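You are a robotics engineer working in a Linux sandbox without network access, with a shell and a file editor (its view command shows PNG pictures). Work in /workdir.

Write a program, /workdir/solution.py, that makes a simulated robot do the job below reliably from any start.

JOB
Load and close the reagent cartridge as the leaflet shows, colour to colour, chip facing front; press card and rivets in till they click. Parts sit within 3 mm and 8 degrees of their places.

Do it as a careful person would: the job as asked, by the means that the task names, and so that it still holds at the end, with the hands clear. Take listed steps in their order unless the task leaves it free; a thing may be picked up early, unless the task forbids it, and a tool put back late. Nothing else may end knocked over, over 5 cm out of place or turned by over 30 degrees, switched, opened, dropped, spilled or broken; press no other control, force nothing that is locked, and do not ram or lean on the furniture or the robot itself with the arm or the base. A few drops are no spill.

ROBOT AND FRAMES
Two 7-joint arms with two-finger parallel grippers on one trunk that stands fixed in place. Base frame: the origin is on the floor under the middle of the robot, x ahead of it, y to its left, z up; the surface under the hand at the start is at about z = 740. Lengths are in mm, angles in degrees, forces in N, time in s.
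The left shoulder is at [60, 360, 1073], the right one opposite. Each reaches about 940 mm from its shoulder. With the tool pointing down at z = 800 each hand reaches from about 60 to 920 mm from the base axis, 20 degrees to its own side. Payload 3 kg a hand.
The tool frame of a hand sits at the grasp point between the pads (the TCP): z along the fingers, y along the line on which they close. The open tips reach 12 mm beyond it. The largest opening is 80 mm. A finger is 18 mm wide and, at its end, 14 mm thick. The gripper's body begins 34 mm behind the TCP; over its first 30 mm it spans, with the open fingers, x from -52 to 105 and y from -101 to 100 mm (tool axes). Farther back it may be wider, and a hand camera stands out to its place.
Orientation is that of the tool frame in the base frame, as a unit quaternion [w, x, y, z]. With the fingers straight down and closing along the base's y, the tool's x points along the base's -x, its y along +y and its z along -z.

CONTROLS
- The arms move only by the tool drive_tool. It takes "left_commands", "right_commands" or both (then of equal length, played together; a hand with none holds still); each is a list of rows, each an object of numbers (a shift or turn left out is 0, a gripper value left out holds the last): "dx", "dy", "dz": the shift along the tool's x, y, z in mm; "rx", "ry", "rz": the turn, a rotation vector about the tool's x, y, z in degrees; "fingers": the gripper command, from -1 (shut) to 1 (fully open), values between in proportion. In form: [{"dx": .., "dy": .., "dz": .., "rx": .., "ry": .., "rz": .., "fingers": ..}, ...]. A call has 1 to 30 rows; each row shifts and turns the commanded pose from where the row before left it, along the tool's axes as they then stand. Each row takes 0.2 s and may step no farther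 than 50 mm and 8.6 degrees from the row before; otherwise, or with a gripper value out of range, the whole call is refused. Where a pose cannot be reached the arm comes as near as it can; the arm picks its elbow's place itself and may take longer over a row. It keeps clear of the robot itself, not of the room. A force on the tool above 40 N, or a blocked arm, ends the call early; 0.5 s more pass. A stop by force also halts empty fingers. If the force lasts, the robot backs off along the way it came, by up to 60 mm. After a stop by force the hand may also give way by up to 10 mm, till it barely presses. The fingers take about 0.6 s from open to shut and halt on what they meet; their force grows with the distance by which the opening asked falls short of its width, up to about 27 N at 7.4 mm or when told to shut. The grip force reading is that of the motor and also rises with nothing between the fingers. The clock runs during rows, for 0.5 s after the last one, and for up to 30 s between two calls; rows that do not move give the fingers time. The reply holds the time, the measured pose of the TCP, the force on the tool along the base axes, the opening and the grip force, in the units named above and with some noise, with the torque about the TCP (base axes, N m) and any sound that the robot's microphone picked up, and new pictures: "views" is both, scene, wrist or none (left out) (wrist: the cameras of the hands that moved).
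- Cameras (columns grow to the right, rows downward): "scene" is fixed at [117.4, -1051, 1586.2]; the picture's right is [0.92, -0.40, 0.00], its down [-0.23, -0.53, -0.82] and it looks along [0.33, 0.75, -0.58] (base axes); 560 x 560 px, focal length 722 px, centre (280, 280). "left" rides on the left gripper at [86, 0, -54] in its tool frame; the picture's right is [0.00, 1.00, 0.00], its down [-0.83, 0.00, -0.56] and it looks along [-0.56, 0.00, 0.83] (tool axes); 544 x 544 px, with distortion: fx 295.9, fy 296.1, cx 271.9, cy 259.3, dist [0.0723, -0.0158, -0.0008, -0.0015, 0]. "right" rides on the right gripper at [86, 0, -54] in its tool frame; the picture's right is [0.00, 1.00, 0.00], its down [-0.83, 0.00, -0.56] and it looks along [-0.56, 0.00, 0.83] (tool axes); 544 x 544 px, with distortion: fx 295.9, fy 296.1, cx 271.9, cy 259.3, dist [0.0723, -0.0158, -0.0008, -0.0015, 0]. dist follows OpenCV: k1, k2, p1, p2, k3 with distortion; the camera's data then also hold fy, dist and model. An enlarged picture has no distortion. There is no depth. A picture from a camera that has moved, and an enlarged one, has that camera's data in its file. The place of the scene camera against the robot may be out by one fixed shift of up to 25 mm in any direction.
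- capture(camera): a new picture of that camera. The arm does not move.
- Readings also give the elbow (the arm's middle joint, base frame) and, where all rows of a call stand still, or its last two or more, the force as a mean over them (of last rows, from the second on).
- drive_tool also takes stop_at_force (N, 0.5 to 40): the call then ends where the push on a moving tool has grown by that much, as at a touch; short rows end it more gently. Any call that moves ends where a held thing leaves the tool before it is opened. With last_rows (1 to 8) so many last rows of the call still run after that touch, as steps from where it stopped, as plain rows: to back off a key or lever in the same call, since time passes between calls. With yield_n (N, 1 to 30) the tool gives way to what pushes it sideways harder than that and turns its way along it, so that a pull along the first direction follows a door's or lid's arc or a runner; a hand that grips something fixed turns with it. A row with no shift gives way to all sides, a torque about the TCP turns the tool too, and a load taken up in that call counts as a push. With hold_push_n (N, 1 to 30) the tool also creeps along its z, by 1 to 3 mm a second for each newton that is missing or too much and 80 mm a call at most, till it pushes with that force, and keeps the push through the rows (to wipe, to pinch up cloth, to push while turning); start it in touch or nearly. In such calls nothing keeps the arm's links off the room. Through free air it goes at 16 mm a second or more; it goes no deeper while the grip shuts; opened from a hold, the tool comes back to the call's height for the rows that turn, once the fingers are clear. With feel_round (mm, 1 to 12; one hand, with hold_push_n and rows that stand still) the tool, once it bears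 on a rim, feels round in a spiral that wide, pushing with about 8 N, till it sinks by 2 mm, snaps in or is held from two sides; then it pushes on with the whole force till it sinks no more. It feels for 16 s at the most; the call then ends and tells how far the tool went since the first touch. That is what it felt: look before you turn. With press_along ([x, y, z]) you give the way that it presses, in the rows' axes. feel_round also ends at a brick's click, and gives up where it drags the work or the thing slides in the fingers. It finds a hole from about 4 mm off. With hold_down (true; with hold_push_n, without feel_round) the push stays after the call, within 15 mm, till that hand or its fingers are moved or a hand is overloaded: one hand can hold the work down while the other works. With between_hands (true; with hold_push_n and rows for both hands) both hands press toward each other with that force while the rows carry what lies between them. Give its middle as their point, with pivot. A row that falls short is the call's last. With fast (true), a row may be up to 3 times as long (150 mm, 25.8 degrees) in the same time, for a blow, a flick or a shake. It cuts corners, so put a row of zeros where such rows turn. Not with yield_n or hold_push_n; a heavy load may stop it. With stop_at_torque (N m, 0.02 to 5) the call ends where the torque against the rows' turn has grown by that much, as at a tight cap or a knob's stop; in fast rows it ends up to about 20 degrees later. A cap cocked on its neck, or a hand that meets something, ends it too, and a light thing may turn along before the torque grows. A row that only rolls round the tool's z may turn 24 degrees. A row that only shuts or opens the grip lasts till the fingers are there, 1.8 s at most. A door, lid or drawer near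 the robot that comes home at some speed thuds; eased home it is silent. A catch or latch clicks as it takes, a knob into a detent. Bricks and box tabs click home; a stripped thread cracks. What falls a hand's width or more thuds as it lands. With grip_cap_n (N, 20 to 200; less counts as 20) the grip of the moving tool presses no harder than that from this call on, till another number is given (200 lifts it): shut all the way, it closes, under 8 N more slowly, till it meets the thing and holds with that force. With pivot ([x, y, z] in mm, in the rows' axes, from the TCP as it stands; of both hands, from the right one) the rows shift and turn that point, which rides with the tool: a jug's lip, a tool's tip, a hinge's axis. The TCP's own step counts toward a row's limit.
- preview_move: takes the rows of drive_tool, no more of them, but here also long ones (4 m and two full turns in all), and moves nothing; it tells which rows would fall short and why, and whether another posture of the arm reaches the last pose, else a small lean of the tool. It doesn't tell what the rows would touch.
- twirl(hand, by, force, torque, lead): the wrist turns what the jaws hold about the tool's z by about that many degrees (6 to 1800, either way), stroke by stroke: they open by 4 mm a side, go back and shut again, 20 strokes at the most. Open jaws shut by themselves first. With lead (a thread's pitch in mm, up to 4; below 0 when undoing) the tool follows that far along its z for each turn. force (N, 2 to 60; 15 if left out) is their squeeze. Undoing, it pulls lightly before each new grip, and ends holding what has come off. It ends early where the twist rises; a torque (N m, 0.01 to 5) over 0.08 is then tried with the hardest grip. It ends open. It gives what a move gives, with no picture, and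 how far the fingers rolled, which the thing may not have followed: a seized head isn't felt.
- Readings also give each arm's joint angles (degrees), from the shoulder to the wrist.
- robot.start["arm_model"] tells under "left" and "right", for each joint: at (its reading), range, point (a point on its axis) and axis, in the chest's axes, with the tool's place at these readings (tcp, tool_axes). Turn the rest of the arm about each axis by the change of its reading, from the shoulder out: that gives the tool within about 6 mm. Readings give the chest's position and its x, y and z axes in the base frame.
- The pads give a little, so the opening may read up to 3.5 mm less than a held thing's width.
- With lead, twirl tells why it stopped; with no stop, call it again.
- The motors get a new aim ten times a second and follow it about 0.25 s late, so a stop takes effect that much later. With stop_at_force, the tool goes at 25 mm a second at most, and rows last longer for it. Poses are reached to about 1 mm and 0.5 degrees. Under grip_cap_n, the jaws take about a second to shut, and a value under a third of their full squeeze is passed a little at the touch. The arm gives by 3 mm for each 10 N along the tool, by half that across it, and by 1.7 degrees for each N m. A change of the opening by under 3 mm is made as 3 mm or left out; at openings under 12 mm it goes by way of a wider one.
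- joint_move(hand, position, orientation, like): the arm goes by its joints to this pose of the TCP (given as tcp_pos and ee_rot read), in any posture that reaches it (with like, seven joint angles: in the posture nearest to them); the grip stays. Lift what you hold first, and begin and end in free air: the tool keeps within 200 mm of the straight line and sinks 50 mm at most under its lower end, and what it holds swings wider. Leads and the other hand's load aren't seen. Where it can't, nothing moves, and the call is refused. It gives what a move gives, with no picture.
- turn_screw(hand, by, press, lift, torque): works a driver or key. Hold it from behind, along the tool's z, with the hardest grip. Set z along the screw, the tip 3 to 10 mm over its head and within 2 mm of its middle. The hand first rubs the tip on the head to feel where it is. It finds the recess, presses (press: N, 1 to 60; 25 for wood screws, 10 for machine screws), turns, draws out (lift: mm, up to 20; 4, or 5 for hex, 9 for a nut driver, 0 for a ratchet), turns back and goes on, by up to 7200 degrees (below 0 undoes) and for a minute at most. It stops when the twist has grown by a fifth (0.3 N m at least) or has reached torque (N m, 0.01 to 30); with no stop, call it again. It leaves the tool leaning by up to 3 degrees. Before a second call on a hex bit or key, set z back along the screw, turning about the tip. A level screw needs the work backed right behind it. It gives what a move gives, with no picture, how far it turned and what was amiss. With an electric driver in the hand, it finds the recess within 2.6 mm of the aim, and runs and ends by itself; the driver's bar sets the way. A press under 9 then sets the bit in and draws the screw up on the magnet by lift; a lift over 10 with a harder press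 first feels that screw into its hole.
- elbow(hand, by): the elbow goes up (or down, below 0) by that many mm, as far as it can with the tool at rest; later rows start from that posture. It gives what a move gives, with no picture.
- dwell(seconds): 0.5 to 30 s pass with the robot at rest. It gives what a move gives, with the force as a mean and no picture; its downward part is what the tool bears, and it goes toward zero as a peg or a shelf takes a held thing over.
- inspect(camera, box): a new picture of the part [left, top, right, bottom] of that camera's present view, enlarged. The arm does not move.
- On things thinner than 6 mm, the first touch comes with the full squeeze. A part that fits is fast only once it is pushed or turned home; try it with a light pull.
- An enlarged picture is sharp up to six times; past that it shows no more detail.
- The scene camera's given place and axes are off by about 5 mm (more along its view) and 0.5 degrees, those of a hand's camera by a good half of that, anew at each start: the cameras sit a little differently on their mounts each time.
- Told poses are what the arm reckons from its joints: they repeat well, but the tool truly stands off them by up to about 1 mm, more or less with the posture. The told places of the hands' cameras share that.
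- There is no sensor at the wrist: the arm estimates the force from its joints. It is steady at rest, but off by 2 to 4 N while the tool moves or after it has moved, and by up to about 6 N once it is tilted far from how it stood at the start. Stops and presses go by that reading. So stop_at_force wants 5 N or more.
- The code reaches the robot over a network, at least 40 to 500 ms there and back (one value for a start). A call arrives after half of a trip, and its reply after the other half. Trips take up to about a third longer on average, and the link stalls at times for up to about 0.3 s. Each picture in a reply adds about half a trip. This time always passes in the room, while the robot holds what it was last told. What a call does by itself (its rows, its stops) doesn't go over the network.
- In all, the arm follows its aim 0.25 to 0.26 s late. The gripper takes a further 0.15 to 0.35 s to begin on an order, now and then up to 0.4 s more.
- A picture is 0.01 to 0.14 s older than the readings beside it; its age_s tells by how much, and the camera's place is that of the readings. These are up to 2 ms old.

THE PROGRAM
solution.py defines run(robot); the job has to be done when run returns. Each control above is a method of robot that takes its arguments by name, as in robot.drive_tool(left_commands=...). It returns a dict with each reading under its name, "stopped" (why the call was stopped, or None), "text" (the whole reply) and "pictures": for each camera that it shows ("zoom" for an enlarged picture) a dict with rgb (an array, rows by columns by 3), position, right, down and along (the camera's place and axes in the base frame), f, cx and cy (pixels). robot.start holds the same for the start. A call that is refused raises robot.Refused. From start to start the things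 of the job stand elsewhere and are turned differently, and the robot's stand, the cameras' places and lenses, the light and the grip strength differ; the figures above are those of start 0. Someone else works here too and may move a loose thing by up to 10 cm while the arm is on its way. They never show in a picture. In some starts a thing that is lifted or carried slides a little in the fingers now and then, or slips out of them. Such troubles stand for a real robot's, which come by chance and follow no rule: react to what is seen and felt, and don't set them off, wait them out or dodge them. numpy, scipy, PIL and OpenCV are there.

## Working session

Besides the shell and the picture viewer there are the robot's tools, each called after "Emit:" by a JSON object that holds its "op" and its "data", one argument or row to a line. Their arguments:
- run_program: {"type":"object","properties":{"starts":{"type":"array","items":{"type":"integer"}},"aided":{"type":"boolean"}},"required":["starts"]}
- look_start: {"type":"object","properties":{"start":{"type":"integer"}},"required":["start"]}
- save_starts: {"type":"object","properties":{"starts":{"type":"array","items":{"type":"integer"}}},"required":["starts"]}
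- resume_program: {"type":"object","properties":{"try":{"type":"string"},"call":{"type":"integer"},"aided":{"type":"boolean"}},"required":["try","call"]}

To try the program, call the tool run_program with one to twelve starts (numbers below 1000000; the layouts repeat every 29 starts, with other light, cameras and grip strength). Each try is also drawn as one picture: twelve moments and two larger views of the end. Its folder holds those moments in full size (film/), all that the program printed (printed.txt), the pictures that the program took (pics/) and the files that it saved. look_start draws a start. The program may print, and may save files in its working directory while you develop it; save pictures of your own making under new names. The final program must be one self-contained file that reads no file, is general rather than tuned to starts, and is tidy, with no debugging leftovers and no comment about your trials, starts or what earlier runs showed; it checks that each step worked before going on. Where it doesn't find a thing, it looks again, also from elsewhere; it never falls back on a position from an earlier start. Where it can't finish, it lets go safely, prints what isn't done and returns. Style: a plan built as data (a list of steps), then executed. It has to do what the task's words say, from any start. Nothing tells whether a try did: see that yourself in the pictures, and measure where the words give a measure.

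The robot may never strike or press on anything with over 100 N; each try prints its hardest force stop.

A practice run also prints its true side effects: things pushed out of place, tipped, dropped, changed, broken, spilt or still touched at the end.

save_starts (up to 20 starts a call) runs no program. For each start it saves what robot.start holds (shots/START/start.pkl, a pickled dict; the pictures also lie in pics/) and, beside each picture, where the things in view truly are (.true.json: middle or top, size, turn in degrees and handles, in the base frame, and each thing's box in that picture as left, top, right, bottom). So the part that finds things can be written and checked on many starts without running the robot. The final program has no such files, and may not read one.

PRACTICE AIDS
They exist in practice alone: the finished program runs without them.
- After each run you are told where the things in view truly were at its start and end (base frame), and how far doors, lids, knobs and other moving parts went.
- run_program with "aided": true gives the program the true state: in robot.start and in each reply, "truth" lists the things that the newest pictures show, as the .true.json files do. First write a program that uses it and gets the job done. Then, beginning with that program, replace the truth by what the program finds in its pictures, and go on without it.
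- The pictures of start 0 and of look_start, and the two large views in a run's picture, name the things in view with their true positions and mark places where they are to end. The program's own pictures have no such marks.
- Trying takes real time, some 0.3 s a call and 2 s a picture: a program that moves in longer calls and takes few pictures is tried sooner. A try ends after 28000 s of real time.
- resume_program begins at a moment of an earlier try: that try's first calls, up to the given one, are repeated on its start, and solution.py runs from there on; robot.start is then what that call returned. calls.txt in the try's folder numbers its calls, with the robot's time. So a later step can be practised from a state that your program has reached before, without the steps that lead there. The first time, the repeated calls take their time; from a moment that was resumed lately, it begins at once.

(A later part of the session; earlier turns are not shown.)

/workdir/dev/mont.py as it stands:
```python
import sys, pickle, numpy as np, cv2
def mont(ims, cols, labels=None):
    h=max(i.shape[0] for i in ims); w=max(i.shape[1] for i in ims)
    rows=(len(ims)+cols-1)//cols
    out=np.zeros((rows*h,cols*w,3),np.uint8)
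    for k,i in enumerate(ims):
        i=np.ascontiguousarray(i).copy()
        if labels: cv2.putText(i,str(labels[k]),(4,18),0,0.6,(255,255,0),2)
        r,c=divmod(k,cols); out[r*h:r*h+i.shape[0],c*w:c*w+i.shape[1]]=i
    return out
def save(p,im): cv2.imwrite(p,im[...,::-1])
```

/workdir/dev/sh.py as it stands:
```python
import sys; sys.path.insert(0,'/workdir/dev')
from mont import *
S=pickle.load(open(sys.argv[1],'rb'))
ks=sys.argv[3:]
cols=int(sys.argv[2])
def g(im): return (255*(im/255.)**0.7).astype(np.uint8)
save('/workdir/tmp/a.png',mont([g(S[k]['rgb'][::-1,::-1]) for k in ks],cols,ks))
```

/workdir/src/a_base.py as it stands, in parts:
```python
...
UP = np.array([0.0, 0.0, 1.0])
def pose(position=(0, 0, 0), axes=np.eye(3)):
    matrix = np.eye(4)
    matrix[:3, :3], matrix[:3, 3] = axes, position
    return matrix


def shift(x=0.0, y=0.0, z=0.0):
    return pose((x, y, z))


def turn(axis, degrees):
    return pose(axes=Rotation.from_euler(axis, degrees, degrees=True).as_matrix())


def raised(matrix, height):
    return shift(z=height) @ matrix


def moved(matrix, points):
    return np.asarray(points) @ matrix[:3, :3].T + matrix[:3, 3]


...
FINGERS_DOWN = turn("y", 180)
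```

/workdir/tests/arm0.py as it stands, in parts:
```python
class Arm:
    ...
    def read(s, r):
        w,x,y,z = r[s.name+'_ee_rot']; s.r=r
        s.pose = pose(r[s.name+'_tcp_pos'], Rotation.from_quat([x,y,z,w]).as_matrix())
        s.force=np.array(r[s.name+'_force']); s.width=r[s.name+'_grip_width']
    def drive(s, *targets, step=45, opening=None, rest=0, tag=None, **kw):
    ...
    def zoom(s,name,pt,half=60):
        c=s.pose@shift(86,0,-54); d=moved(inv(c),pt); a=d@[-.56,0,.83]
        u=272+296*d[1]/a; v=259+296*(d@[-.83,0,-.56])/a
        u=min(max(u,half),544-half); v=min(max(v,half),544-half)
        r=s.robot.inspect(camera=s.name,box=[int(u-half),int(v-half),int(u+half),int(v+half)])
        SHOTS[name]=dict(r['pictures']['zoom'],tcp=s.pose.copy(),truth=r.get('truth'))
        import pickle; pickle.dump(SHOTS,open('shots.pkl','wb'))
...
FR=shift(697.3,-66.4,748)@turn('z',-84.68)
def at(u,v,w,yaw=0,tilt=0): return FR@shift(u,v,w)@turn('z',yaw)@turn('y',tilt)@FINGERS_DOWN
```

View /workdir/tmp/a.png

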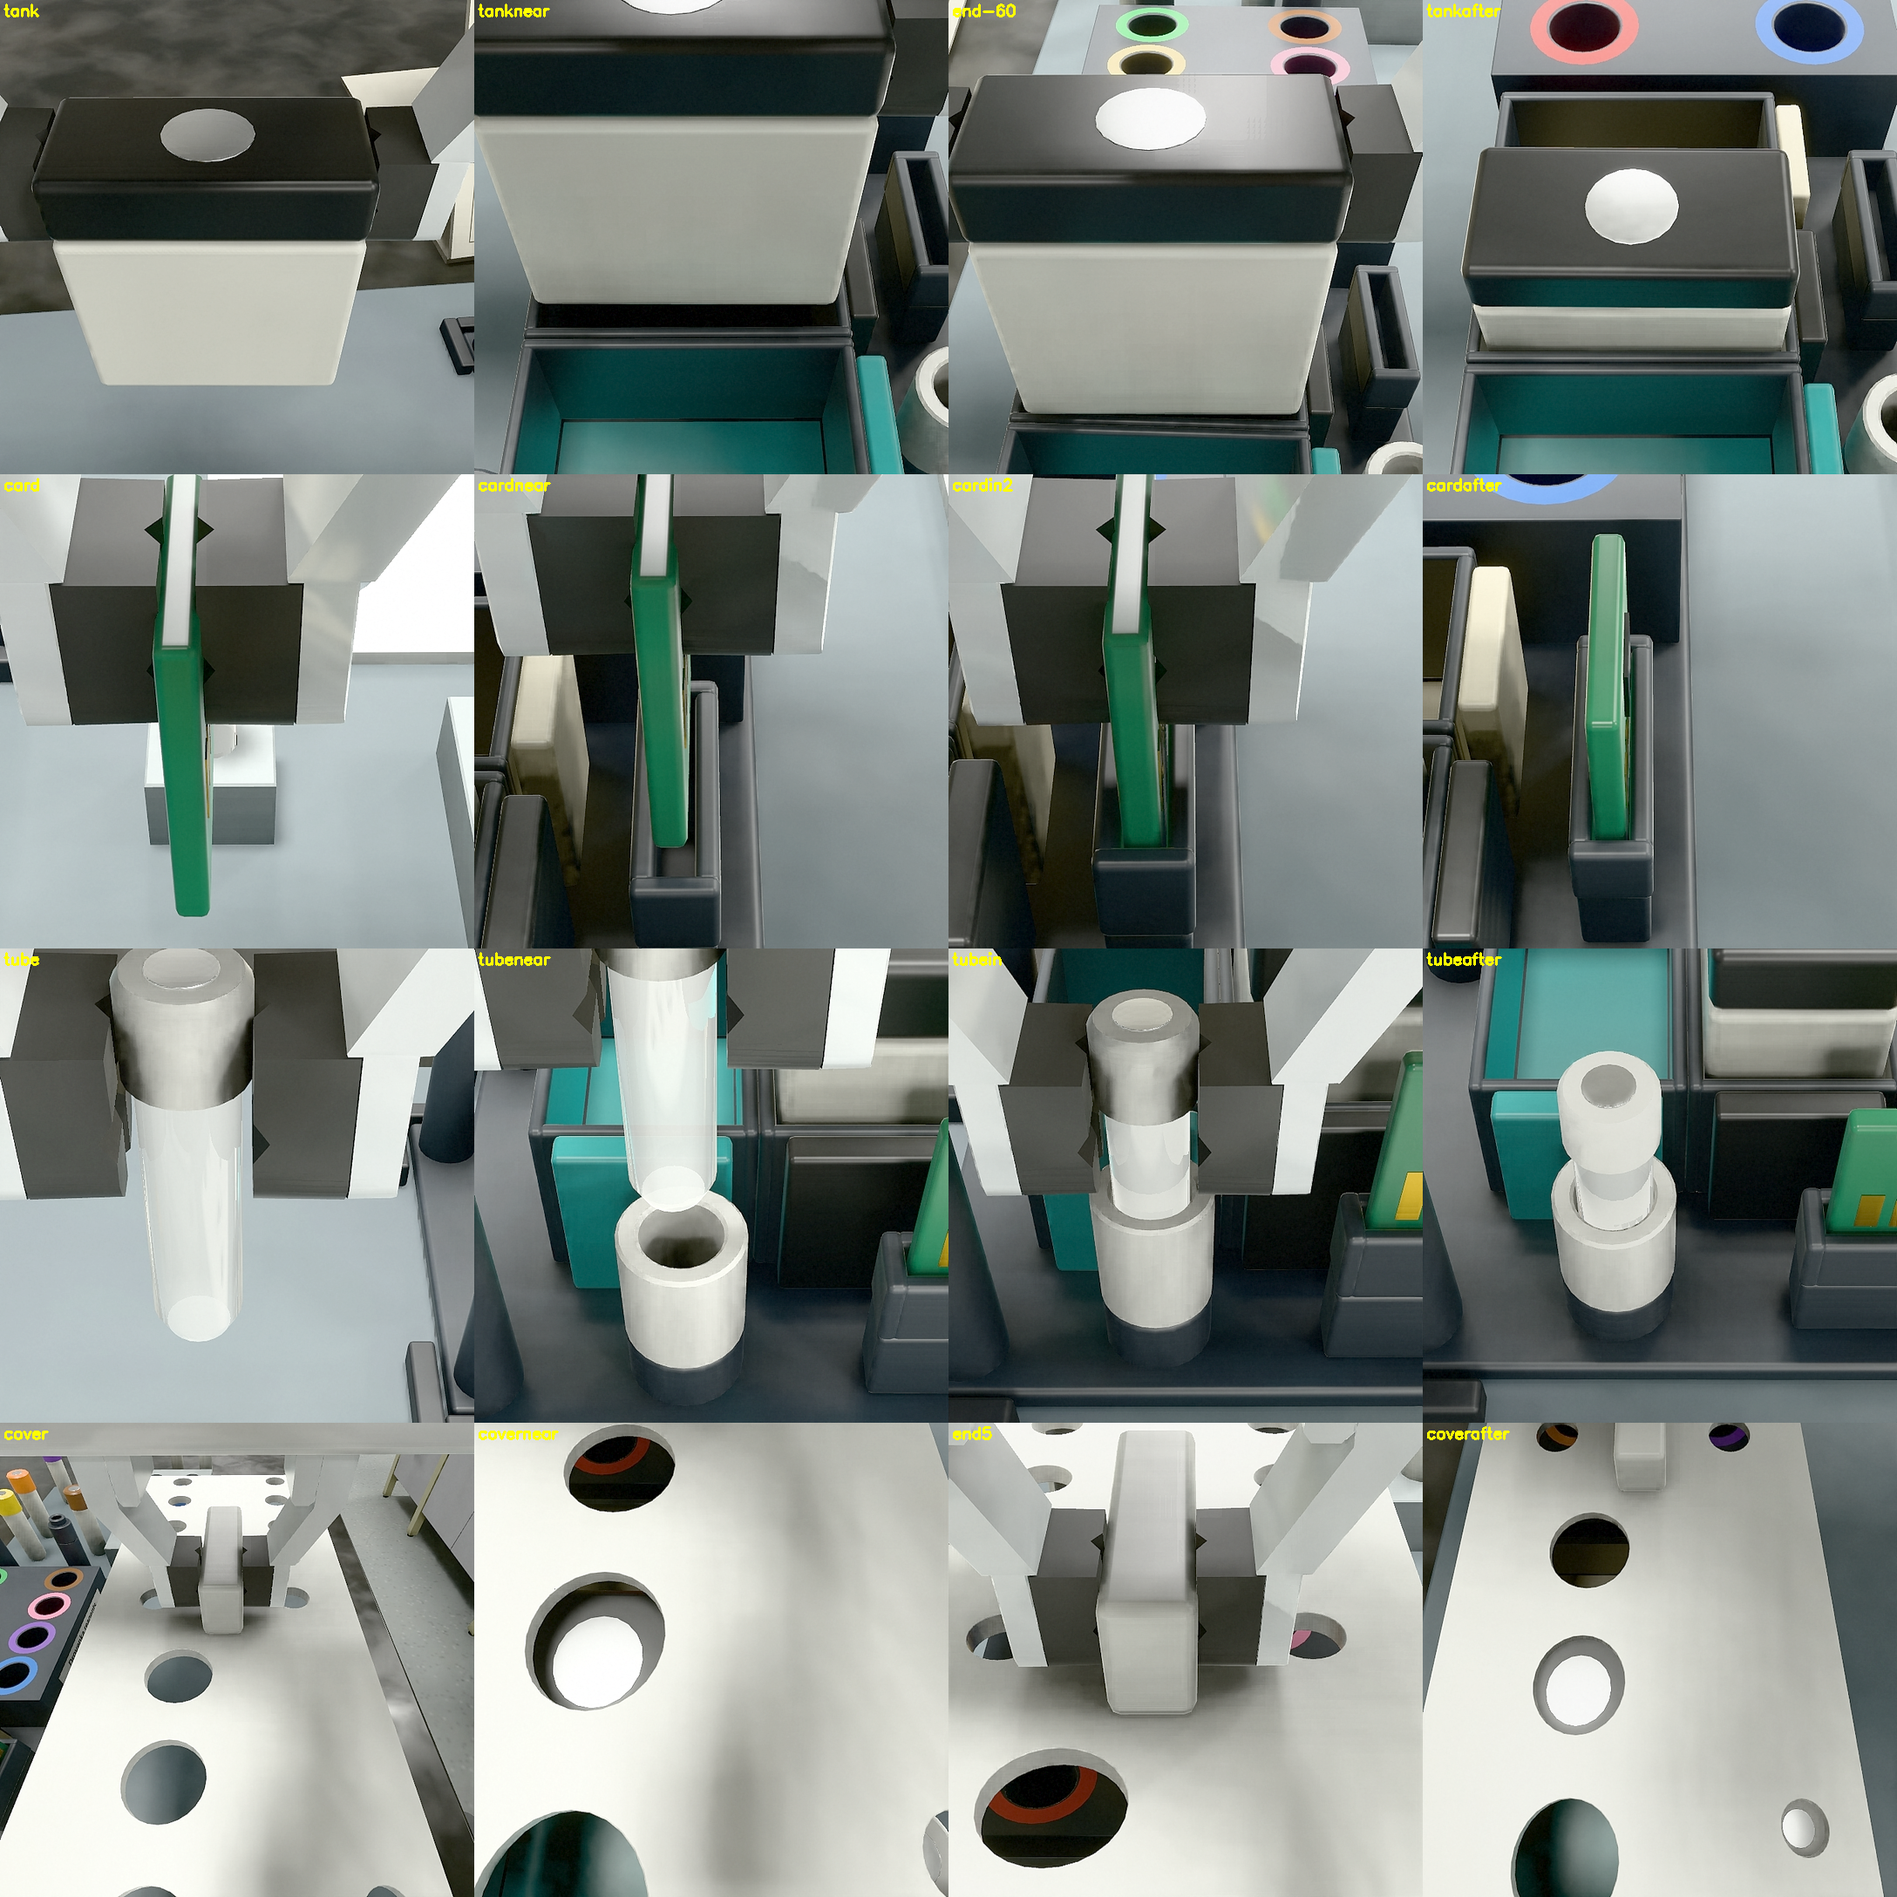

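```bash
cd /workdir
cat > tests/t3.py <<'EOF'
def W(a): return moved(inv(FR),a.pose[:3,3])[2]
def J(a): print('    J',a.r[a.name+'_joint angles'],a.r[a.name+'_elbow'])
def ori(p,h,t): return shift(*p)@turn('z',h)@turn('y',t)@FINGERS_DOWN
def run(robot):
    a=Arm(robot,'left')
    A=20
    foot=np.array([np.cos(np.radians(11)),np.sin(np.radians(11)),0])
    R=pose(np.array([491,273,748.5])+12.5*foot)@turn('z',11)@turn('y',-90)   # z from tip to head
    hc=moved(R,[0,0,19])
    P=ori(hc-5*foot+[0,0,6.5],11,-A)
    G=inv(R)@P; print(np.round(inv(G),2))
    a.drive(raised(P,80),opening=34,tag='hover'); J(a); a.zoom('hover',hc,50)
    a.drive(P,step=15,stop_at_force=10,tag='down'); a.zoom('down',hc,70)
    a.drive(rest=1,opening=0,tag='shut')
    a.drive(raised(P,130),step=20,tag='lift'); a.zoom('held',moved(a.pose,[0,0,8]),60)
    for name,(u,v),h in (('a',(-121,-40),95),('b',(-121,40),110)):
        S=FR@shift(u,v,51)@turn('z',h+84.68+180)@turn('z',180)
        T=S@G; print('tool z',T[:3,2].round(2),'x',T[:3,0].round(2))
        top=T[:3,3]+[0,0,70]
        a.drive(ori(top,h,0),ori(top,h,35),raised(T,70),tag='tilted'); J(a)
        a.drive(raised(T,18),step=15,tag='near'); a.zoom('near'+name,moved(FR,[u,v,64]),70)
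        for du,dv in ([(0,0),(1.2,0),(0,1.2),(-2.2,0),(0,-2.2)] if name=='a' else [(0,0)]):
            o=shift(*(FR[:3,:3]@[du,dv,0]))
            a.drive(raised(a.aim,moved(inv(FR),T[:3,3])[2]+18-W(a)),step=20)
            a.drive(o@raised(T,17))
            a.drive(o@raised(T,7),step=2,stop_at_force=7,tag=f'off {du} {dv} goal {moved(inv(FR),T[:3,3])[2]+7:.1f}')
            if a.r['stopped']:
                a.drive(rest=2,hold_push_n=8,feel_round=4,press_along=list(a.aim[:3,:3].T@-UP),tag='   feel')
        if name=='a':
            a.drive(raised(a.aim,70),tag='up'); a.zoom('held2',moved(a.pose,[0,0,8]),60)
    a.drive(raised(T,2),step=2,stop_at_force=7,tag='in'); a.zoom('in',moved(a.pose,[0,0,8]),60)
    a.drive(rest=1,opening=30,tag='open'); a.zoom('open',moved(a.pose,[0,0,8]),60)
    a.drive(raised(a.aim,80),tag='up')
    a.drive(at(-121,40,130,90),opening=0,tag='over'); J(a); a.zoom('over',moved(FR,[-121,40,70]),50)
    a.drive(at(-121,40,100,90),tag='near')
    a.drive(at(-121,40,84,90),step=2,stop_at_force=7,tag='touch')
    a.drive(rest=6,hold_push_n=15,tag='push15')
    a.drive(rest=6,hold_push_n=28,tag='push28')
    a.drive(raised(a.aim,50),step=50,tag='up'); a.zoom('after',moved(FR,[-121,40,70]),50)
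EOF
cat src/a_base.py tests/arm0.py tests/t3.py > solution.py
```

```text
(no output)
```

Emit:
{"op": "run_program", "data": {
  "starts": [0]
}}

```text
start 0: the program ran to its end; ended at 68 s after 46 calls; force stops 0; side effects: none; picture: runs/009_start0/film.png
truly, at the start (base frame, mm): red reagent vial middle [669.0, -470.0, 767.0], turned 48.0 degrees; orange reagent vial middle [765.0, -281.0, 775.0], turned 89.0 degrees; yellow reagent vial middle [757.0, -241.0, 775.0], turned -107.0 degrees; green reagent vial middle [622.0, -427.0, 767.0], turned 28.0 degrees; blue reagent vial middle [619.0, -256.0, 777.0], turned -85.0 degrees; purple reagent vial middle [773.0, -355.0, 775.0], turned -177.0 degrees; pink reagent vial middle [706.0, -376.0, 775.0], turned 171.0 degrees; brown reagent vial middle [701.0, -254.0, 775.0], turned -88.0 degrees; teal buffer tank middle [475.0, 349.0, 767.0], turned 70.0 degrees; black buffer tank middle [666.0, 170.0, 775.0], turned 180.0 degrees; cream buffer tank middle [555.0, 316.0, 767.0], turned -3.0 degrees; white pooled library tube middle [586.0, 105.0, 772.0], turned -85.0 degrees; cartridge cover middle [556.0, -79.0, 760.0], turned -85.0 degrees; green chip card middle [578.0, 189.0, 766.0], turned -85.0 degrees; push rivet middle [491.0, 273.0, 748.0], turned 101.0 degrees; push rivet middle [653.0, 337.0, 749.0], turned 31.0 degrees
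truly, at the end (base frame, mm): red reagent vial middle [669.0, -470.0, 767.0], turned 48.0 degrees; orange reagent vial middle [765.0, -281.0, 775.0], turned 89.0 degrees; yellow reagent vial middle [757.0, -241.0, 775.0], turned -107.0 degrees; green reagent vial middle [622.0, -427.0, 767.0], turned 28.0 degrees; blue reagent vial middle [619.0, -256.0, 777.0], turned -85.0 degrees; purple reagent vial middle [773.0, -355.0, 775.0], turned -177.0 degrees; pink reagent vial middle [706.0, -376.0, 775.0], turned 171.0 degrees; brown reagent vial middle [701.0, -254.0, 775.0], turned -88.0 degrees; teal buffer tank middle [475.0, 349.0, 767.0], turned 70.0 degrees; black buffer tank middle [666.0, 170.0, 775.0], turned 180.0 degrees; cream buffer tank middle [555.0, 316.0, 767.0], turned -3.0 degrees; white pooled library tube middle [586.0, 105.0, 772.0], turned -85.0 degrees; cartridge cover middle [556.0, -79.0, 760.0], turned -85.0 degrees; green chip card middle [578.0, 189.0, 766.0], turned -85.0 degrees; push rivet middle [491.0, 273.0, 748.0], turned 101.0 degrees; push rivet middle [653.0, 337.0, 749.0], turned 31.0 degrees
 stopped in row 5 ( 
shut 7.8 uvw [-355.2 -185.6   31.7] err [ 0.  -0.2  0. ] 0.16 F [ 0.2 -0.6 -0.8] w 0.0 21.2  
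lift 10.1 uvw [-356.6 -185.   136.9] err [ 0.3  0.7 -0.1] 0.17 F [ 0.1 -0.2 -0.2] w 0.0 21.4  
tool z [ 0.08 -0.94 -0.34] x [ 0.03 -0.34  0.94]
tilted 15.7 uvw [-127.9  -38.9  145.2] err [1.  0.5 0.2] 0.47 F [-0.4 -0.5  3.4] w 0.0 21.9  
    J [-10.9, 37.3, 29.6, 110.9, 82.7, 48.8, 38.7] [311.9, 367.1, 1281.0]
near 17.3 uvw [-127.3  -39.7   93. ] err [ 0.3 -0.1  0. ] 0.21 F [-0.6 -0.5  3.8] w 0.0 21.1  
off 0 0 goal 82.0 21.6 uvw [-127.7  -39.1   81.8] err [ 0.8  0.3 -0.2] 0.35 F [ 0.2 -0.7  4. ] w 0.0 21.5  
off 1.2 0 goal 82.0 25.4 uvw [-126.5  -40.    82.4] err [-0.1  0.1  0.4] 0.29 F [-1.  -0.1  3.3] w 0.0 20.8  
off 0 1.2 goal 82.0 29.5 uvw [-127.6  -38.2   82.5] err [0.5 0.1 0.5] 0.17 F [-0.8 -0.1  5. ] w 0.0 21.0  
off -2.2 0 goal 82.0 33.5 uvw [-129.8  -40.1   82. ] err [-0.2  0.1  0. ] 0.21 F [-1.8 -0.7  4.8] w 0.0 21.1  
off 0 -2.2 goal 82.0 37.3 uvw [-127.2  -41.4   82.1] err [ 0.8 -0.2  0.1] 0.28 F [-1.5  0.8  4. ] w 0.0 21.5  
up 38.5 uvw [-127.8  -41.9  151.7] err [-0.1  0.5 -0.3] 0.18 F [-1.7 -0.2  3.3] w 0.0 21.4  
tool z [ 0.32 -0.88 -0.34] x [ 0.12 -0.32  0.94]
tilted 43.7 uvw [-127.2   38.5  145.4] err [ 0.1 -0.1  0.4] 0.21 F [-1.4  0.1  3. ] w 0.0 21.3  
    J [17.2, 38.7, -1.8, 101.5, 105.7, 52.9, 41.2] [311.0, 284.9, 1267.9]
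near 45.3 uvw [-127.3   38.9   93.5] err [0.5 0.1 0.5] 0.18 F [-1.   0.3  4.6] w 0.0 21.4  
off 0 0 goal 82.0 49.8 uvw [-127.8   38.    81.4] err [-0.4  0.5 -0.6] 0.11 F [-2.5 -0.6  3.9] w 0.0 21.9  
in 51.2 uvw [-127.5   38.4   77.9] err [0.  0.2 0.9] 0.30 F [-1.5 -1.   5.8] w 0.0 21.2  
open 53.0 uvw [-127.4   38.5   77.5] err [0.1 0.  0.1] 0.36 F [-2.  -1.7  7.3] w 30.0 0.1  
up 54.7 uvw [-128.2   37.3  156.3] err [-1.1  0.7 -1.1] 0.11 F [-2.4 -0.5  2.9] w 30.0 0.1  
over 58.5 uvw [-120.8   40.1  130.6] err [ 0.1 -0.2  0.6] 0.38 F [0.3 0.3 0.5] w 0.0 21.2  
    J [42.1, 47.7, -23.9, 79.6, 21.3, 57.0, 18.6] [293.9, 194.1, 1229.9]
near 60.0 uvw [-122.    40.4   99.9] err [ 0.3  1.  -0.1] 0.37 F [-0.8 -0.3  0. ] w 0.0 21.0  
touch 62.4 uvw [-121.2   39.8   83.8] err [-0.2  0.2 -0.2] 0.12 F [1.1 0.  0. ] w 0.0 21.2  
push15 64.3 uvw [-120.1   41.    76.7] err [ 1.2 -0.9 -7.2] 0.40 F [-3.3  0.4 14.9] w 0.0 21.3  
push28 66.4 uvw [-120.    41.2   76.6] err [ 0.2 -0.1 -0.1] 0.11 F [-7.6  2.3 27.1] w 0.0 21.3  
up 67.6 uvw [-121.2   40.6  110.6] err [ -0.7   1.1 -16. ] 0.43 F [ 0.4  0.1 -0.6] w 0.0 21.0
```

```bash
cd /workdir && cut -c1-300 runs/009_start0/printed.txt | head -34; python dev/sh.py runs/009_start0/shots.pkl 4 hover down held neara held2 nearb in open over after
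```

```text
[[ -0.34  -0.     0.94 -20.33]
 [  0.     1.     0.    -0.  ]
 [ -0.94   0.    -0.34  14.32]
 [  0.     0.     0.     1.  ]]
hover 2.2 uvw [-355.8 -185.1   86.7] err [ 0.3 -0.1 -0.3] 0.21 F [-0.8  0.1 -0.3] w 34.0 0.0  
    J [15.2, 11.1, -12.7, 149.5, -85.7, 2.4, 99.4] [200.0, 341.0, 1367.9]
down 6.0 uvw [-355.4 -185.5   31.7] err [-0.1 -0.5 24.7] 0.09 F [ 0.  -0.5 -0.8] w 34.0 0.2 stopped in row 5 ( 
shut 7.8 uvw [-355.2 -185.6   31.7] err [ 0.  -0.2  0. ] 0.16 F [ 0.2 -0.6 -0.8] w 0.0 21.2  
lift 10.1 uvw [-356.6 -185.   136.9] err [ 0.3  0.7 -0.1] 0.17 F [ 0.1 -0.2 -0.2] w 0.0 21.4  
tool z [ 0.08 -0.94 -0.34] x [ 0.03 -0.34  0.94]
tilted 15.7 uvw [-127.9  -38.9  145.2] err [1.  0.5 0.2] 0.47 F [-0.4 -0.5  3.4] w 0.0 21.9  
    J [-10.9, 37.3, 29.6, 110.9, 82.7, 48.8, 38.7] [311.9, 367.1, 1281.0]
near 17.3 uvw [-127.3  -39.7   93. ] err [ 0.3 -0.1  0. ] 0.21 F [-0.6 -0.5  3.8] w 0.0 21.1  
off 0 0 goal 82.0 21.6 uvw [-127.7  -39.1   81.8] err [ 0.8  0.3 -0.2] 0.35 F [ 0.2 -0.7  4. ] w 0.0 21.5  
off 1.2 0 goal 82.0 25.4 uvw [-126.5  -40.    82.4] err [-0.1  0.1  0.4] 0.29 F [-1.  -0.1  3.3] w 0.0 20.8  
off 0 1.2 goal 82.0 29.5 uvw [-127.6  -38.2   82.5] err [0.5 0.1 0.5] 0.17 F [-0.8 -0.1  5. ] w 0.0 21.0  
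off -2.2 0 goal 82.0 33.5 uvw [-129.8  -40.1   82. ] err [-0.2  0.1  0. ] 0.21 F [-1.8 -0.7  4.8] w 0.0 21.1  
off 0 -2.2 goal 82.0 37.3 uvw [-127.2  -41.4   82.1] err [ 0.8 -0.2  0.1] 0.28 F [-1.5  0.8  4. ] w 0.0 21.5  
up 38.5 uvw [-127.8  -41.9  151.7] err [-0.1  0.5 -0.3] 0.18 F [-1.7 -0.2  3.3] w 0.0 21.4  
tool z [ 0.32 -0.88 -0.34] x [ 0.12 -0.32  0.94]
tilted 43.7 uvw [-127.2   38.5  145.4] err [ 0.1 -0.1  0.4] 0.21 F [-1.4  0.1  3. ] w 0.0 21.3  
    J [17.2, 38.7, -1.8, 101.5, 105.7, 52.9, 41.2] [311.0, 284.9, 1267.9]
near 45.3 uvw [-127.3   38.9   93.5] err [0.5 0.1 0.5] 0.18 F [-1.   0.3  4.6] w 0.0 21.4  
off 0 0 goal 82.0 49.8 uvw [-127.8   38.    81.4] err [-0.4  0.5 -0.6] 0.11 F [-2.5 -0.6  3.9] w 0.0 21.9  
in 51.2 uvw [-127.5   38.4   77.9] err [0.  0.2 0.9] 0.30 F [-1.5 -1.   5.8] w 0.0 21.2  
open 53.0 uvw [-127.4   38.5   77.5] err [0.1 0.  0.1] 0.36 F [-2.  -1.7  7.3] w 30.0 0.1  
up 54.7 uvw [-128.2   37.3  156.3] err [-1.1  0.7 -1.1] 0.11 F [-2.4 -0.5  2.9] w 30.0 0.1  
over 58.5 uvw [-120.8   40.1  130.6] err [ 0.1 -0.2  0.6] 0.38 F [0.3 0.3 0.5] w 0.0 21.2  
    J [42.1, 47.7, -23.9, 79.6, 21.3, 57.0, 18.6] [293.9, 194.1, 1229.9]
near 60.0 uvw [-122.    40.4   99.9] err [ 0.3  1.  -0.1] 0.37 F [-0.8 -0.3  0. ] w 0.0 21.0  
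touch 62.4 uvw [-121.2   39.8   83.8] err [-0.2  0.2 -0.2] 0.12 F [1.1 0.  0. ] w 0.0 21.2  
push15 64.3 uvw [-120.1   41.    76.7] err [ 1.2 -0.9 -7.2] 0.40 F [-3.3  0.4 14.9] w 0.0 21.3  
push28 66.4 uvw [-120.    41.2   76.6] err [ 0.2 -0.1 -0.1] 0.11 F [-7.6  2.3 27.1] w 0.0 21.3  
up 67.6 uvw [-121.2   40.6  110.6] err [ -0.7   1.1 -16. ] 0.43 F [ 0.4  0.1 -0.6] w 0.0 21.0  
```

View /workdir/runs/009_start0/film.png

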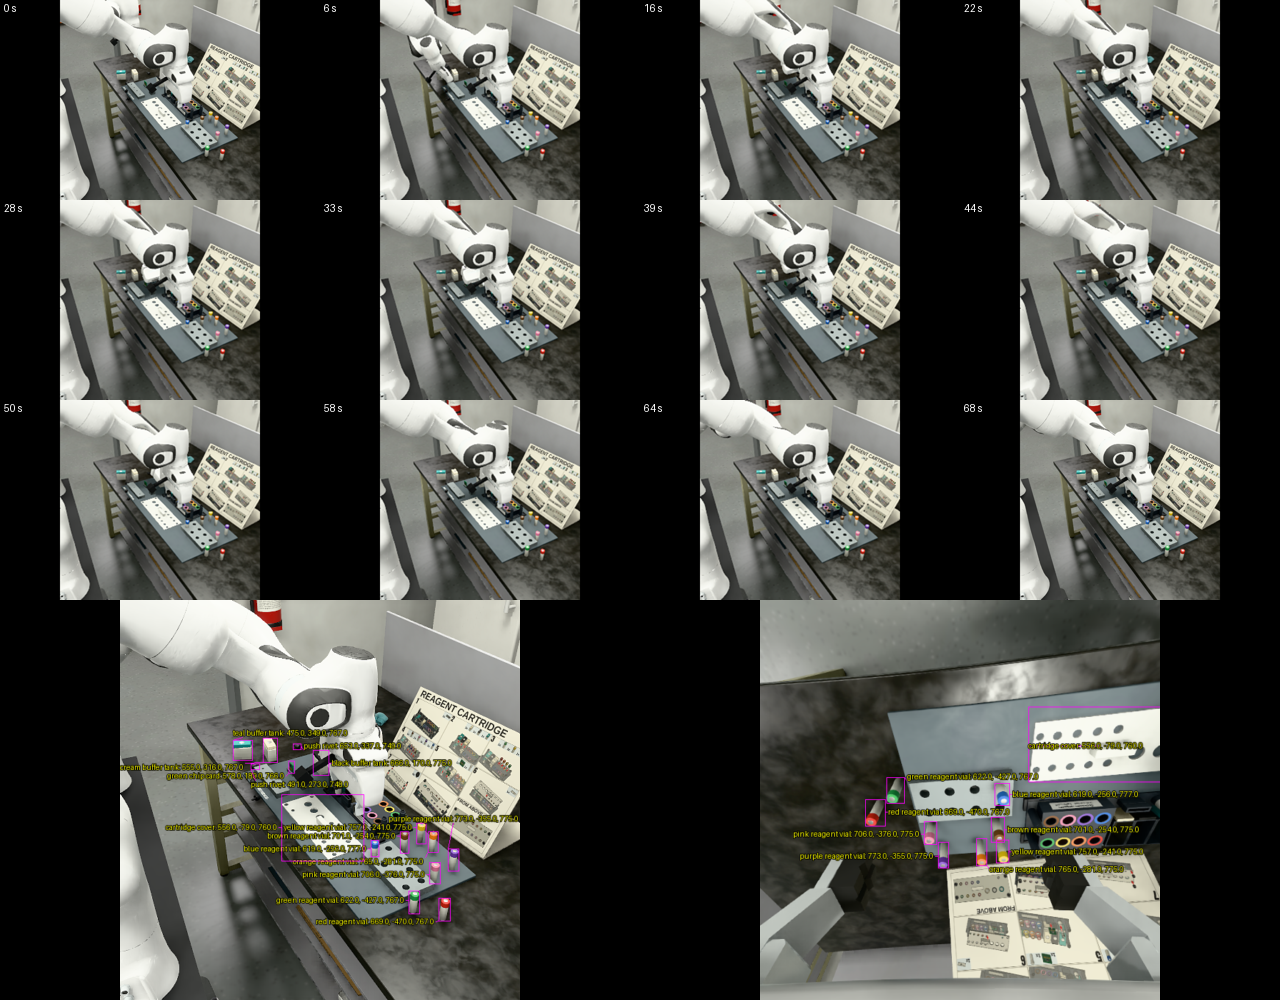

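```bash
cd /workdir && python dev/sh.py runs/009_start0/shots.pkl 2 hover down; cat runs/009_start0/calls.txt | head -8; ls runs/009_start0/film
```

```text
1 2.2 s drive_tool
2 2.5 s inspect
3 6.0 s drive_tool
4 6.3 s inspect
5 7.8 s drive_tool
6 10.1 s drive_tool
7 10.4 s inspect
8 15.7 s drive_tool
00_0s.png
01_6s.png
02_16s.png
03_22s.png
04_28s.png
05_33s.png
06_39s.png
07_44s.png
08_50s.png
09_58s.png
10_64s.png
11_68s.png
```

View /workdir/runs/009_start0/film/01_6s.png

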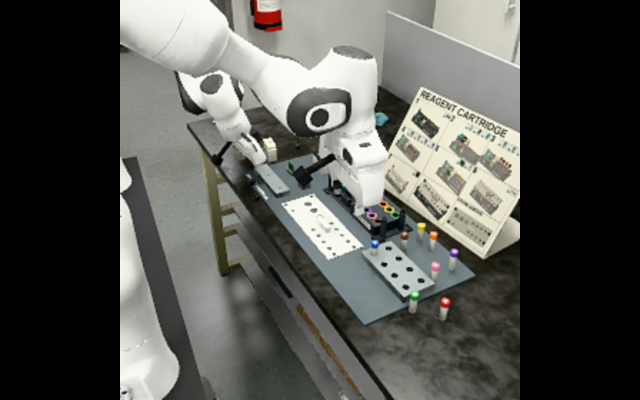

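View /workdir/tmp/a.png

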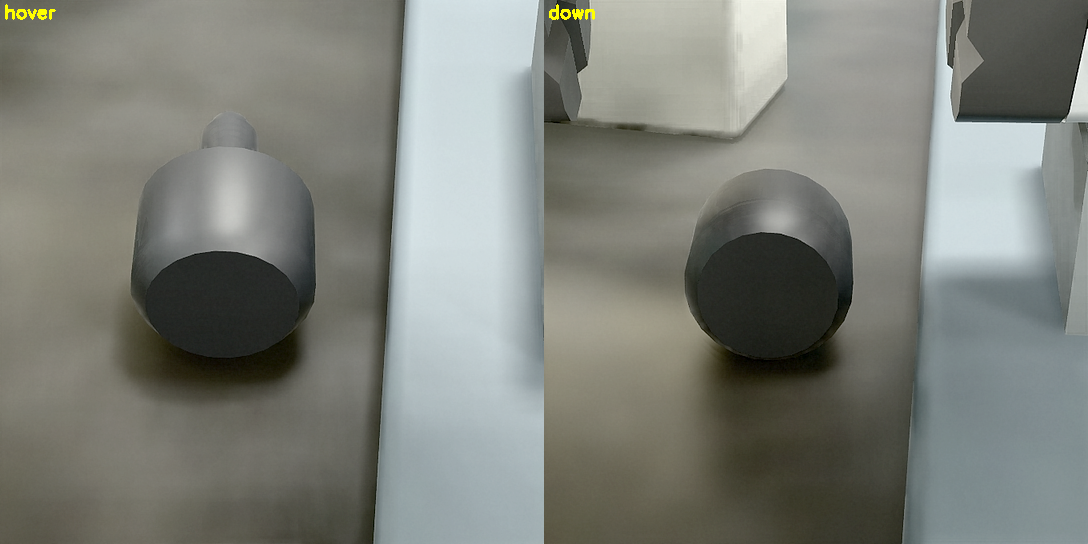

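```bash
cd /workdir && sed -i 's/opening=34/opening=23/' tests/t3.py && cat src/a_base.py tests/arm0.py tests/t3.py > solution.py
```

```text
(no output)
```

Emit:
{"op": "run_program", "data": {
  "starts": [0]
}}

```text
start 0: the program ran to its end; ended at 69 s after 46 calls; force stops 0; side effects: none; picture: runs/010_start0/film.png
truly, at the start (base frame, mm): red reagent vial middle [669.0, -470.0, 767.0], turned 48.0 degrees; orange reagent vial middle [765.0, -281.0, 775.0], turned 89.0 degrees; yellow reagent vial middle [757.0, -241.0, 775.0], turned -107.0 degrees; green reagent vial middle [622.0, -427.0, 767.0], turned 28.0 degrees; blue reagent vial middle [619.0, -256.0, 777.0], turned -85.0 degrees; purple reagent vial middle [773.0, -355.0, 775.0], turned -177.0 degrees; pink reagent vial middle [706.0, -376.0, 775.0], turned 171.0 degrees; brown reagent vial middle [701.0, -254.0, 775.0], turned -88.0 degrees; teal buffer tank middle [475.0, 349.0, 767.0], turned 70.0 degrees; black buffer tank middle [666.0, 170.0, 775.0], turned 180.0 degrees; cream buffer tank middle [555.0, 316.0, 767.0], turned -3.0 degrees; white pooled library tube middle [586.0, 105.0, 772.0], turned -85.0 degrees; cartridge cover middle [556.0, -79.0, 760.0], turned -85.0 degrees; green chip card middle [578.0, 189.0, 766.0], turned -85.0 degrees; push rivet middle [491.0, 273.0, 748.0], turned 101.0 degrees; push rivet middle [653.0, 337.0, 749.0], turned 31.0 degrees
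truly, at the end (base frame, mm): red reagent vial middle [669.0, -470.0, 767.0], turned 48.0 degrees; orange reagent vial middle [765.0, -281.0, 775.0], turned 89.0 degrees; yellow reagent vial middle [757.0, -241.0, 775.0], turned -107.0 degrees; green reagent vial middle [622.0, -427.0, 767.0], turned 28.0 degrees; blue reagent vial middle [619.0, -256.0, 777.0], turned -85.0 degrees; purple reagent vial middle [773.0, -355.0, 775.0], turned -177.0 degrees; pink reagent vial middle [706.0, -376.0, 775.0], turned 171.0 degrees; brown reagent vial middle [701.0, -254.0, 775.0], turned -88.0 degrees; teal buffer tank middle [476.0, 350.0, 767.0], turned 70.0 degrees; black buffer tank middle [666.0, 171.0, 775.0], turned 180.0 degrees; cream buffer tank middle [555.0, 316.0, 767.0], turned -3.0 degrees; white pooled library tube middle [586.0, 105.0, 772.0], turned -85.0 degrees; cartridge cover middle [556.0, -79.0, 760.0], turned -85.0 degrees; green chip card middle [578.0, 189.0, 766.0], turned -85.0 degrees; push rivet middle [492.0, 272.0, 749.0], turned 100.0 degrees; push rivet middle [653.0, 337.0, 749.0], turned 31.0 degrees
in row 6 ( 
shut 8.3 uvw [-354.8 -185.9   20.7] err [-0.2 -1.6  4.1] 0.69 F [-1.  -1.2 11.3] w 0.0 21.2  
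lift 10.3 uvw [-356.8 -184.6  134.9] err [ 0.7  0.9 -2.1] 0.48 F [ 0.5 -0.1  0.2] w 0.0 20.9  
tool z [ 0.08 -0.94 -0.34] x [ 0.03 -0.34  0.94]
tilted 15.9 uvw [-127.9  -39.2  145.3] err [0.7 0.5 0.3] 0.25 F [-0.5 -0.4  4. ] w 0.0 21.3  
    J [-10.6, 37.2, 29.3, 110.9, 82.7, 49.2, 38.6] [312.0, 365.9, 1281.1]
near 17.6 uvw [-128.   -39.8   93.1] err [0.1 0.6 0.1] 0.30 F [-1.9 -0.6  4. ] w 0.0 21.0  
off 0 0 goal 82.0 22.1 uvw [-127.   -40.6   82. ] err [-0.6 -0.5  0. ] 0.28 F [-1.1 -0.8  3.9] w 0.0 20.9  
off 1.2 0 goal 82.0 26.0 uvw [-126.   -39.4   82.4] err [ 0.6 -0.3  0.4] 0.28 F [ 0.1 -0.1  3.6] w 0.0 21.1  
off 0 1.2 goal 82.0 30.1 uvw [-127.5  -38.2   81.8] err [ 0.5  0.  -0.2] 0.19 F [-0.7 -0.3  4.4] w 0.0 21.0  
off -2.2 0 goal 82.0 33.9 uvw [-129.7  -39.9   82. ] err [ 0.1 -0.   0. ] 0.30 F [-1.3 -0.7  3.8] w 0.0 21.8  
off 0 -2.2 goal 82.0 37.9 uvw [-127.2  -42.4   81.7] err [-0.2 -0.3 -0.3] 0.15 F [-1.2  0.3  4.6] w 0.0 21.2  
up 39.2 uvw [-127.4  -42.7  152.5] err [-0.4 -0.   0.6] 0.30 F [-1.4 -1.2  3.8] w 0.0 21.3  
tool z [ 0.32 -0.88 -0.34] x [ 0.12 -0.32  0.94]
tilted 44.4 uvw [-127.2   38.6  144.8] err [ 0.2 -0.1 -0.2] 0.32 F [-0.9  0.2  3.2] w 0.0 21.4  
    J [17.4, 38.8, -1.9, 101.4, 105.3, 52.7, 41.6] [310.9, 284.0, 1267.9]
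near 46.0 uvw [-127.5   38.5   93.4] err [0.1 0.2 0.4] 0.30 F [-1.9 -0.1  4.3] w 0.0 21.0  
off 0 0 goal 82.0 50.5 uvw [-126.5   38.6   82.1] err [ 0.3 -0.8  0.1] 0.37 F [-2.5  0.3  3.8] w 0.0 20.9  
in 52.0 uvw [-127.    38.7   77.5] err [ 0.4 -0.3  0.5] 0.30 F [-1.9 -1.3  6.2] w 0.0 20.8  
open 53.9 uvw [-127.2   38.2   77.3] err [-0.4  0.   0.1] 0.27 F [-1.6 -0.3  6.8] w 30.0 0.1  
up 55.5 uvw [-127.5   37.8  155.8] err [-0.6  0.3 -1.4] 0.11 F [-1.8 -0.1  3.2] w 30.0 0.0  
over 59.5 uvw [-121.    40.3  129.8] err [ 0.3  0.  -0.2] 0.17 F [ 0.9  1.1 -1. ] w 0.0 21.6  
    J [43.2, 48.4, -25.5, 79.2, 22.4, 57.5, 18.3] [293.0, 190.0, 1227.1]
near 60.9 uvw [-121.1   40.5  100.4] err [0.5 0.1 0.4] 0.30 F [-0.1 -0.3  0.6] w 0.0 21.3  
touch 63.5 uvw [-120.6   40.    83.8] err [-0.  -0.4 -0.2] 0.28 F [ 0.3 -0.2  0. ] w 0.0 20.8  
push15 65.5 uvw [-120.1   41.4   76.8] err [ 1.5 -0.6 -7.1] 0.44 F [-2.9  2.2 14.6] w 0.0 21.9  
push28 67.6 uvw [-120.    41.5   76.7] err [ 0.1 -0.1 -0.1] 0.16 F [-7.4  3.8 28.2] w 0.0 21.1  
up 68.8 uvw [-120.3   40.6  109.8] err [ -0.9   0.2 -16.9] 0.43 F [ 0.2 -0.1  0. ] w 0.0 20.9
```

```bash
cd /workdir && cut -c1-200 runs/010_start0/printed.txt | sed -n 5,12p; python dev/sh.py runs/010_start0/shots.pkl 5 hover down held neara held2 nearb in open over after
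```

```text
hover 2.0 uvw [-355.9 -184.9   88. ] err [ 0.5 -0.   1. ] 0.47 F [-0.6  0.5 -0.2] w 22.9 0.0  
    J [15.3, 11.0, -12.9, 149.4, -86.7, 2.1, 100.3] [199.0, 341.0, 1367.9]
down 6.4 uvw [-356.3 -185.6   16.6] err [-0.2  0.4  9.6] 0.51 F [-0.4 -0.8 -0.4] w 22.9 0.0 stopped in row 6 ( 
shut 8.3 uvw [-354.8 -185.9   20.7] err [-0.2 -1.6  4.1] 0.69 F [-1.  -1.2 11.3] w 0.0 21.2  
lift 10.3 uvw [-356.8 -184.6  134.9] err [ 0.7  0.9 -2.1] 0.48 F [ 0.5 -0.1  0.2] w 0.0 20.9  
tool z [ 0.08 -0.94 -0.34] x [ 0.03 -0.34  0.94]
tilted 15.9 uvw [-127.9  -39.2  145.3] err [0.7 0.5 0.3] 0.25 F [-0.5 -0.4  4. ] w 0.0 21.3  
    J [-10.6, 37.2, 29.3, 110.9, 82.7, 49.2, 38.6] [312.0, 365.9, 1281.1]
```

```bash
cd /workdir && python - <<'EOF'
s=open('tests/t3.py').read()
s=s.replace("    A=20\n","""    A=20
    P=ori([475,349,790],-110,0)
    a.drive(ori([480,250,900],-50,0),raised(P,80),opening=72); J(a)
    a.drive(P,step=15,stop_at_force=10,tag='down')
    a.drive(rest=1,opening=0,tag='shut')
    a.drive(raised(P,90),at(-94,14,130),at(-94,14,89),tag='near')
    a.drive(at(-94,14,50),step=5,stop_at_force=8,tag='in')
    a.drive(rest=1,opening=66); a.drive(raised(a.aim,80),ori([500,250,880],0,0)); J(a)
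""")
open('tests/t3.py','w').write(s)
EOF
cat src/a_base.py tests/arm0.py tests/t3.py > solution.py
```

```text
(no output)
```

Emit:
{"op": "run_program", "data": {
  "starts": [0]
}}

```text
start 0: the program ran to its end; ended at 98 s after 54 calls; force stops 0; side effects: none; picture: runs/011_start0/film.png
truly, at the start (base frame, mm): red reagent vial middle [669.0, -470.0, 767.0], turned 48.0 degrees; orange reagent vial middle [765.0, -281.0, 775.0], turned 89.0 degrees; yellow reagent vial middle [757.0, -241.0, 775.0], turned -107.0 degrees; green reagent vial middle [622.0, -427.0, 767.0], turned 28.0 degrees; blue reagent vial middle [619.0, -256.0, 777.0], turned -85.0 degrees; purple reagent vial middle [773.0, -355.0, 775.0], turned -177.0 degrees; pink reagent vial middle [706.0, -376.0, 775.0], turned 171.0 degrees; brown reagent vial middle [701.0, -254.0, 775.0], turned -88.0 degrees; teal buffer tank middle [475.0, 349.0, 767.0], turned 70.0 degrees; black buffer tank middle [666.0, 170.0, 775.0], turned 180.0 degrees; cream buffer tank middle [555.0, 316.0, 767.0], turned -3.0 degrees; white pooled library tube middle [586.0, 105.0, 772.0], turned -85.0 degrees; cartridge cover middle [556.0, -79.0, 760.0], turned -85.0 degrees; green chip card middle [578.0, 189.0, 766.0], turned -85.0 degrees; push rivet middle [491.0, 273.0, 748.0], turned 101.0 degrees; push rivet middle [653.0, 337.0, 749.0], turned 31.0 degrees
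truly, at the end (base frame, mm): red reagent vial middle [669.0, -470.0, 767.0], turned 48.0 degrees; orange reagent vial middle [765.0, -281.0, 775.0], turned 89.0 degrees; yellow reagent vial middle [757.0, -241.0, 775.0], turned -107.0 degrees; green reagent vial middle [622.0, -427.0, 767.0], turned 28.0 degrees; blue reagent vial middle [619.0, -256.0, 777.0], turned -85.0 degrees; purple reagent vial middle [773.0, -355.0, 775.0], turned -177.0 degrees; pink reagent vial middle [706.0, -376.0, 775.0], turned 171.0 degrees; brown reagent vial middle [701.0, -254.0, 775.0], turned -88.0 degrees; teal buffer tank middle [703.0, 28.0, 780.0], turned 95.0 degrees; black buffer tank middle [666.0, 171.0, 775.0], turned 180.0 degrees; cream buffer tank middle [555.0, 316.0, 767.0], turned -3.0 degrees; white pooled library tube middle [586.0, 105.0, 772.0], turned -85.0 degrees; cartridge cover middle [556.0, -79.0, 760.0], turned -85.0 degrees; green chip card middle [578.0, 189.0, 766.0], turned -85.0 degrees; push rivet middle [784.0, 40.0, 748.0], turned 22.0 degrees; push rivet middle [653.0, 337.0, 749.0], turned 31.0 degrees
 0.5 -0.6] w 15.5 27.0  
tool z [ 0.08 -0.94 -0.34] x [ 0.03 -0.34  0.94]
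tilted 36.9 uvw [-127.8  -40.1  146.1] err [-0.2  0.3  1.1] 0.17 F [-1.2  1.1  3.9] w 15.5 26.7  
    J [29.3, 34.3, -16.4, 111.2, 99.7, 69.3, 39.0] [284.0, 261.1, 1290.1]
near 38.5 uvw [-128.   -40.3   94.2] err [-0.4  0.5  1.2] 0.17 F [-1.4 -0.6  3.9] w 15.5 26.4  
off 0 0 goal 82.0 42.8 uvw [-127.4  -39.9   84.7] err [ 0.1 -0.   2.7] 0.37 F [-2.8 -0.3  9. ] w 15.5 26.9  
off 1.2 0 goal 82.0 47.6 uvw [-126.1  -39.6   81.9] err [ 0.4 -0.2 -0.1] 0.17 F [-1.  -1.7  3.5] w 15.5 26.9  
off 0 1.2 goal 82.0 52.2 uvw [-127.4  -38.9   81.7] err [-0.1 -0.2 -0.3] 0.15 F [-1.5 -1.5  4.6] w 15.5 27.2  
off -2.2 0 goal 82.0 57.1 uvw [-129.8  -40.5   84.4] err [-0.6  0.1  2.4] 0.28 F [-1.2  0.2  5. ] w 15.5 27.0 stopped in row 5 ( 
   feel 63.0 uvw [-130.7  -44.6   76.9] err [-4.1  0.5 -7.5] 0.83 F [0.  0.1 4.9] w 15.5 27.0 stopped in row 2 ( {'the left too': '[-4.2, 0.3, -7.4]'}
off 0 -2.2 goal 82.0 66.9 uvw [-127.4  -41.8   81.7] err [ 0.4 -0.  -0.3] 0.22 F [-1.5 -0.7  3.7] w 15.5 27.6  
up 68.3 uvw [-127.5  -41.7  152.4] err [0.3 0.1 0.5] 0.13 F [-1.7 -0.6  3.6] w 15.5 26.6  
tool z [ 0.32 -0.88 -0.34] x [ 0.12 -0.32  0.94]
tilted 73.4 uvw [-127.8   38.4  145. ] err [0.  0.5 0. ] 0.22 F [-2.1  0.1  3.8] w 15.5 26.6  
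    J [26.1, 39.3, -12.4, 101.9, 109.6, 57.4, 42.7] [304.0, 261.0, 1266.2]
near 75.1 uvw [-126.9   38.2   92.9] err [-0.1 -0.4 -0.1] 0.27 F [-1.5 -0.7  4.2] w 15.5 26.4  
off 0 0 goal 82.0 79.6 uvw [-126.8   38.    81.5] err [-0.3 -0.5 -0.5] 0.19 F [-1.6 -1.2  4.5] w 15.5 26.4  
in 81.0 uvw [-127.3   38.9   77.9] err [0.5 0.1 0.9] 0.37 F [-0.8 -1.6  7.1] w 15.5 26.7  
open 82.9 uvw [-127.5   38.7   77.5] err [0.1 0.2 0.1] 0.37 F [-1.4 -0.7  7.8] w 30.3 0.1  
up 84.6 uvw [-127.9   38.3  155.4] err [-0.3  0.5 -2. ] 0.17 F [-2.1 -1.2  3.2] w 30.3 0.1  
over 88.5 uvw [-121.7   40.6  130.5] err [0.5 0.7 0.5] 0.20 F [0.  0.3 0.2] w 0.0 18.8  
    J [48.2, 50.5, -33.0, 79.0, 29.4, 59.1, 14.8] [284.8, 175.0, 1220.9]
near 90.2 uvw [-121.6   39.6   99.9] err [-0.4  0.6 -0.1] 0.23 F [ 0.5 -0.9 -0.4] w 0.0 19.1  
touch 92.6 uvw [-120.7   39.8   83.9] err [-0.2 -0.3 -0.1] 0.23 F [-0.2 -0.8  0.7] w 0.0 18.4  
push15 94.6 uvw [-120.8   40.2   76.7] err [ 0.3 -0.1 -7.3] 0.31 F [-3.4  1.4 14.2] w 0.0 18.5  
push28 96.7 uvw [-120.5   41.2   76.8] err [ 1.1 -0.2  0.1] 0.16 F [-8.4  4.1 28.1] w 0.0 18.9  
up 97.9 uvw [-120.7   39.8  110.8] err [ -1.5   0.1 -16. ] 0.62 F [ 0.1  0.2 -0.5] w 0.0 18.9
```

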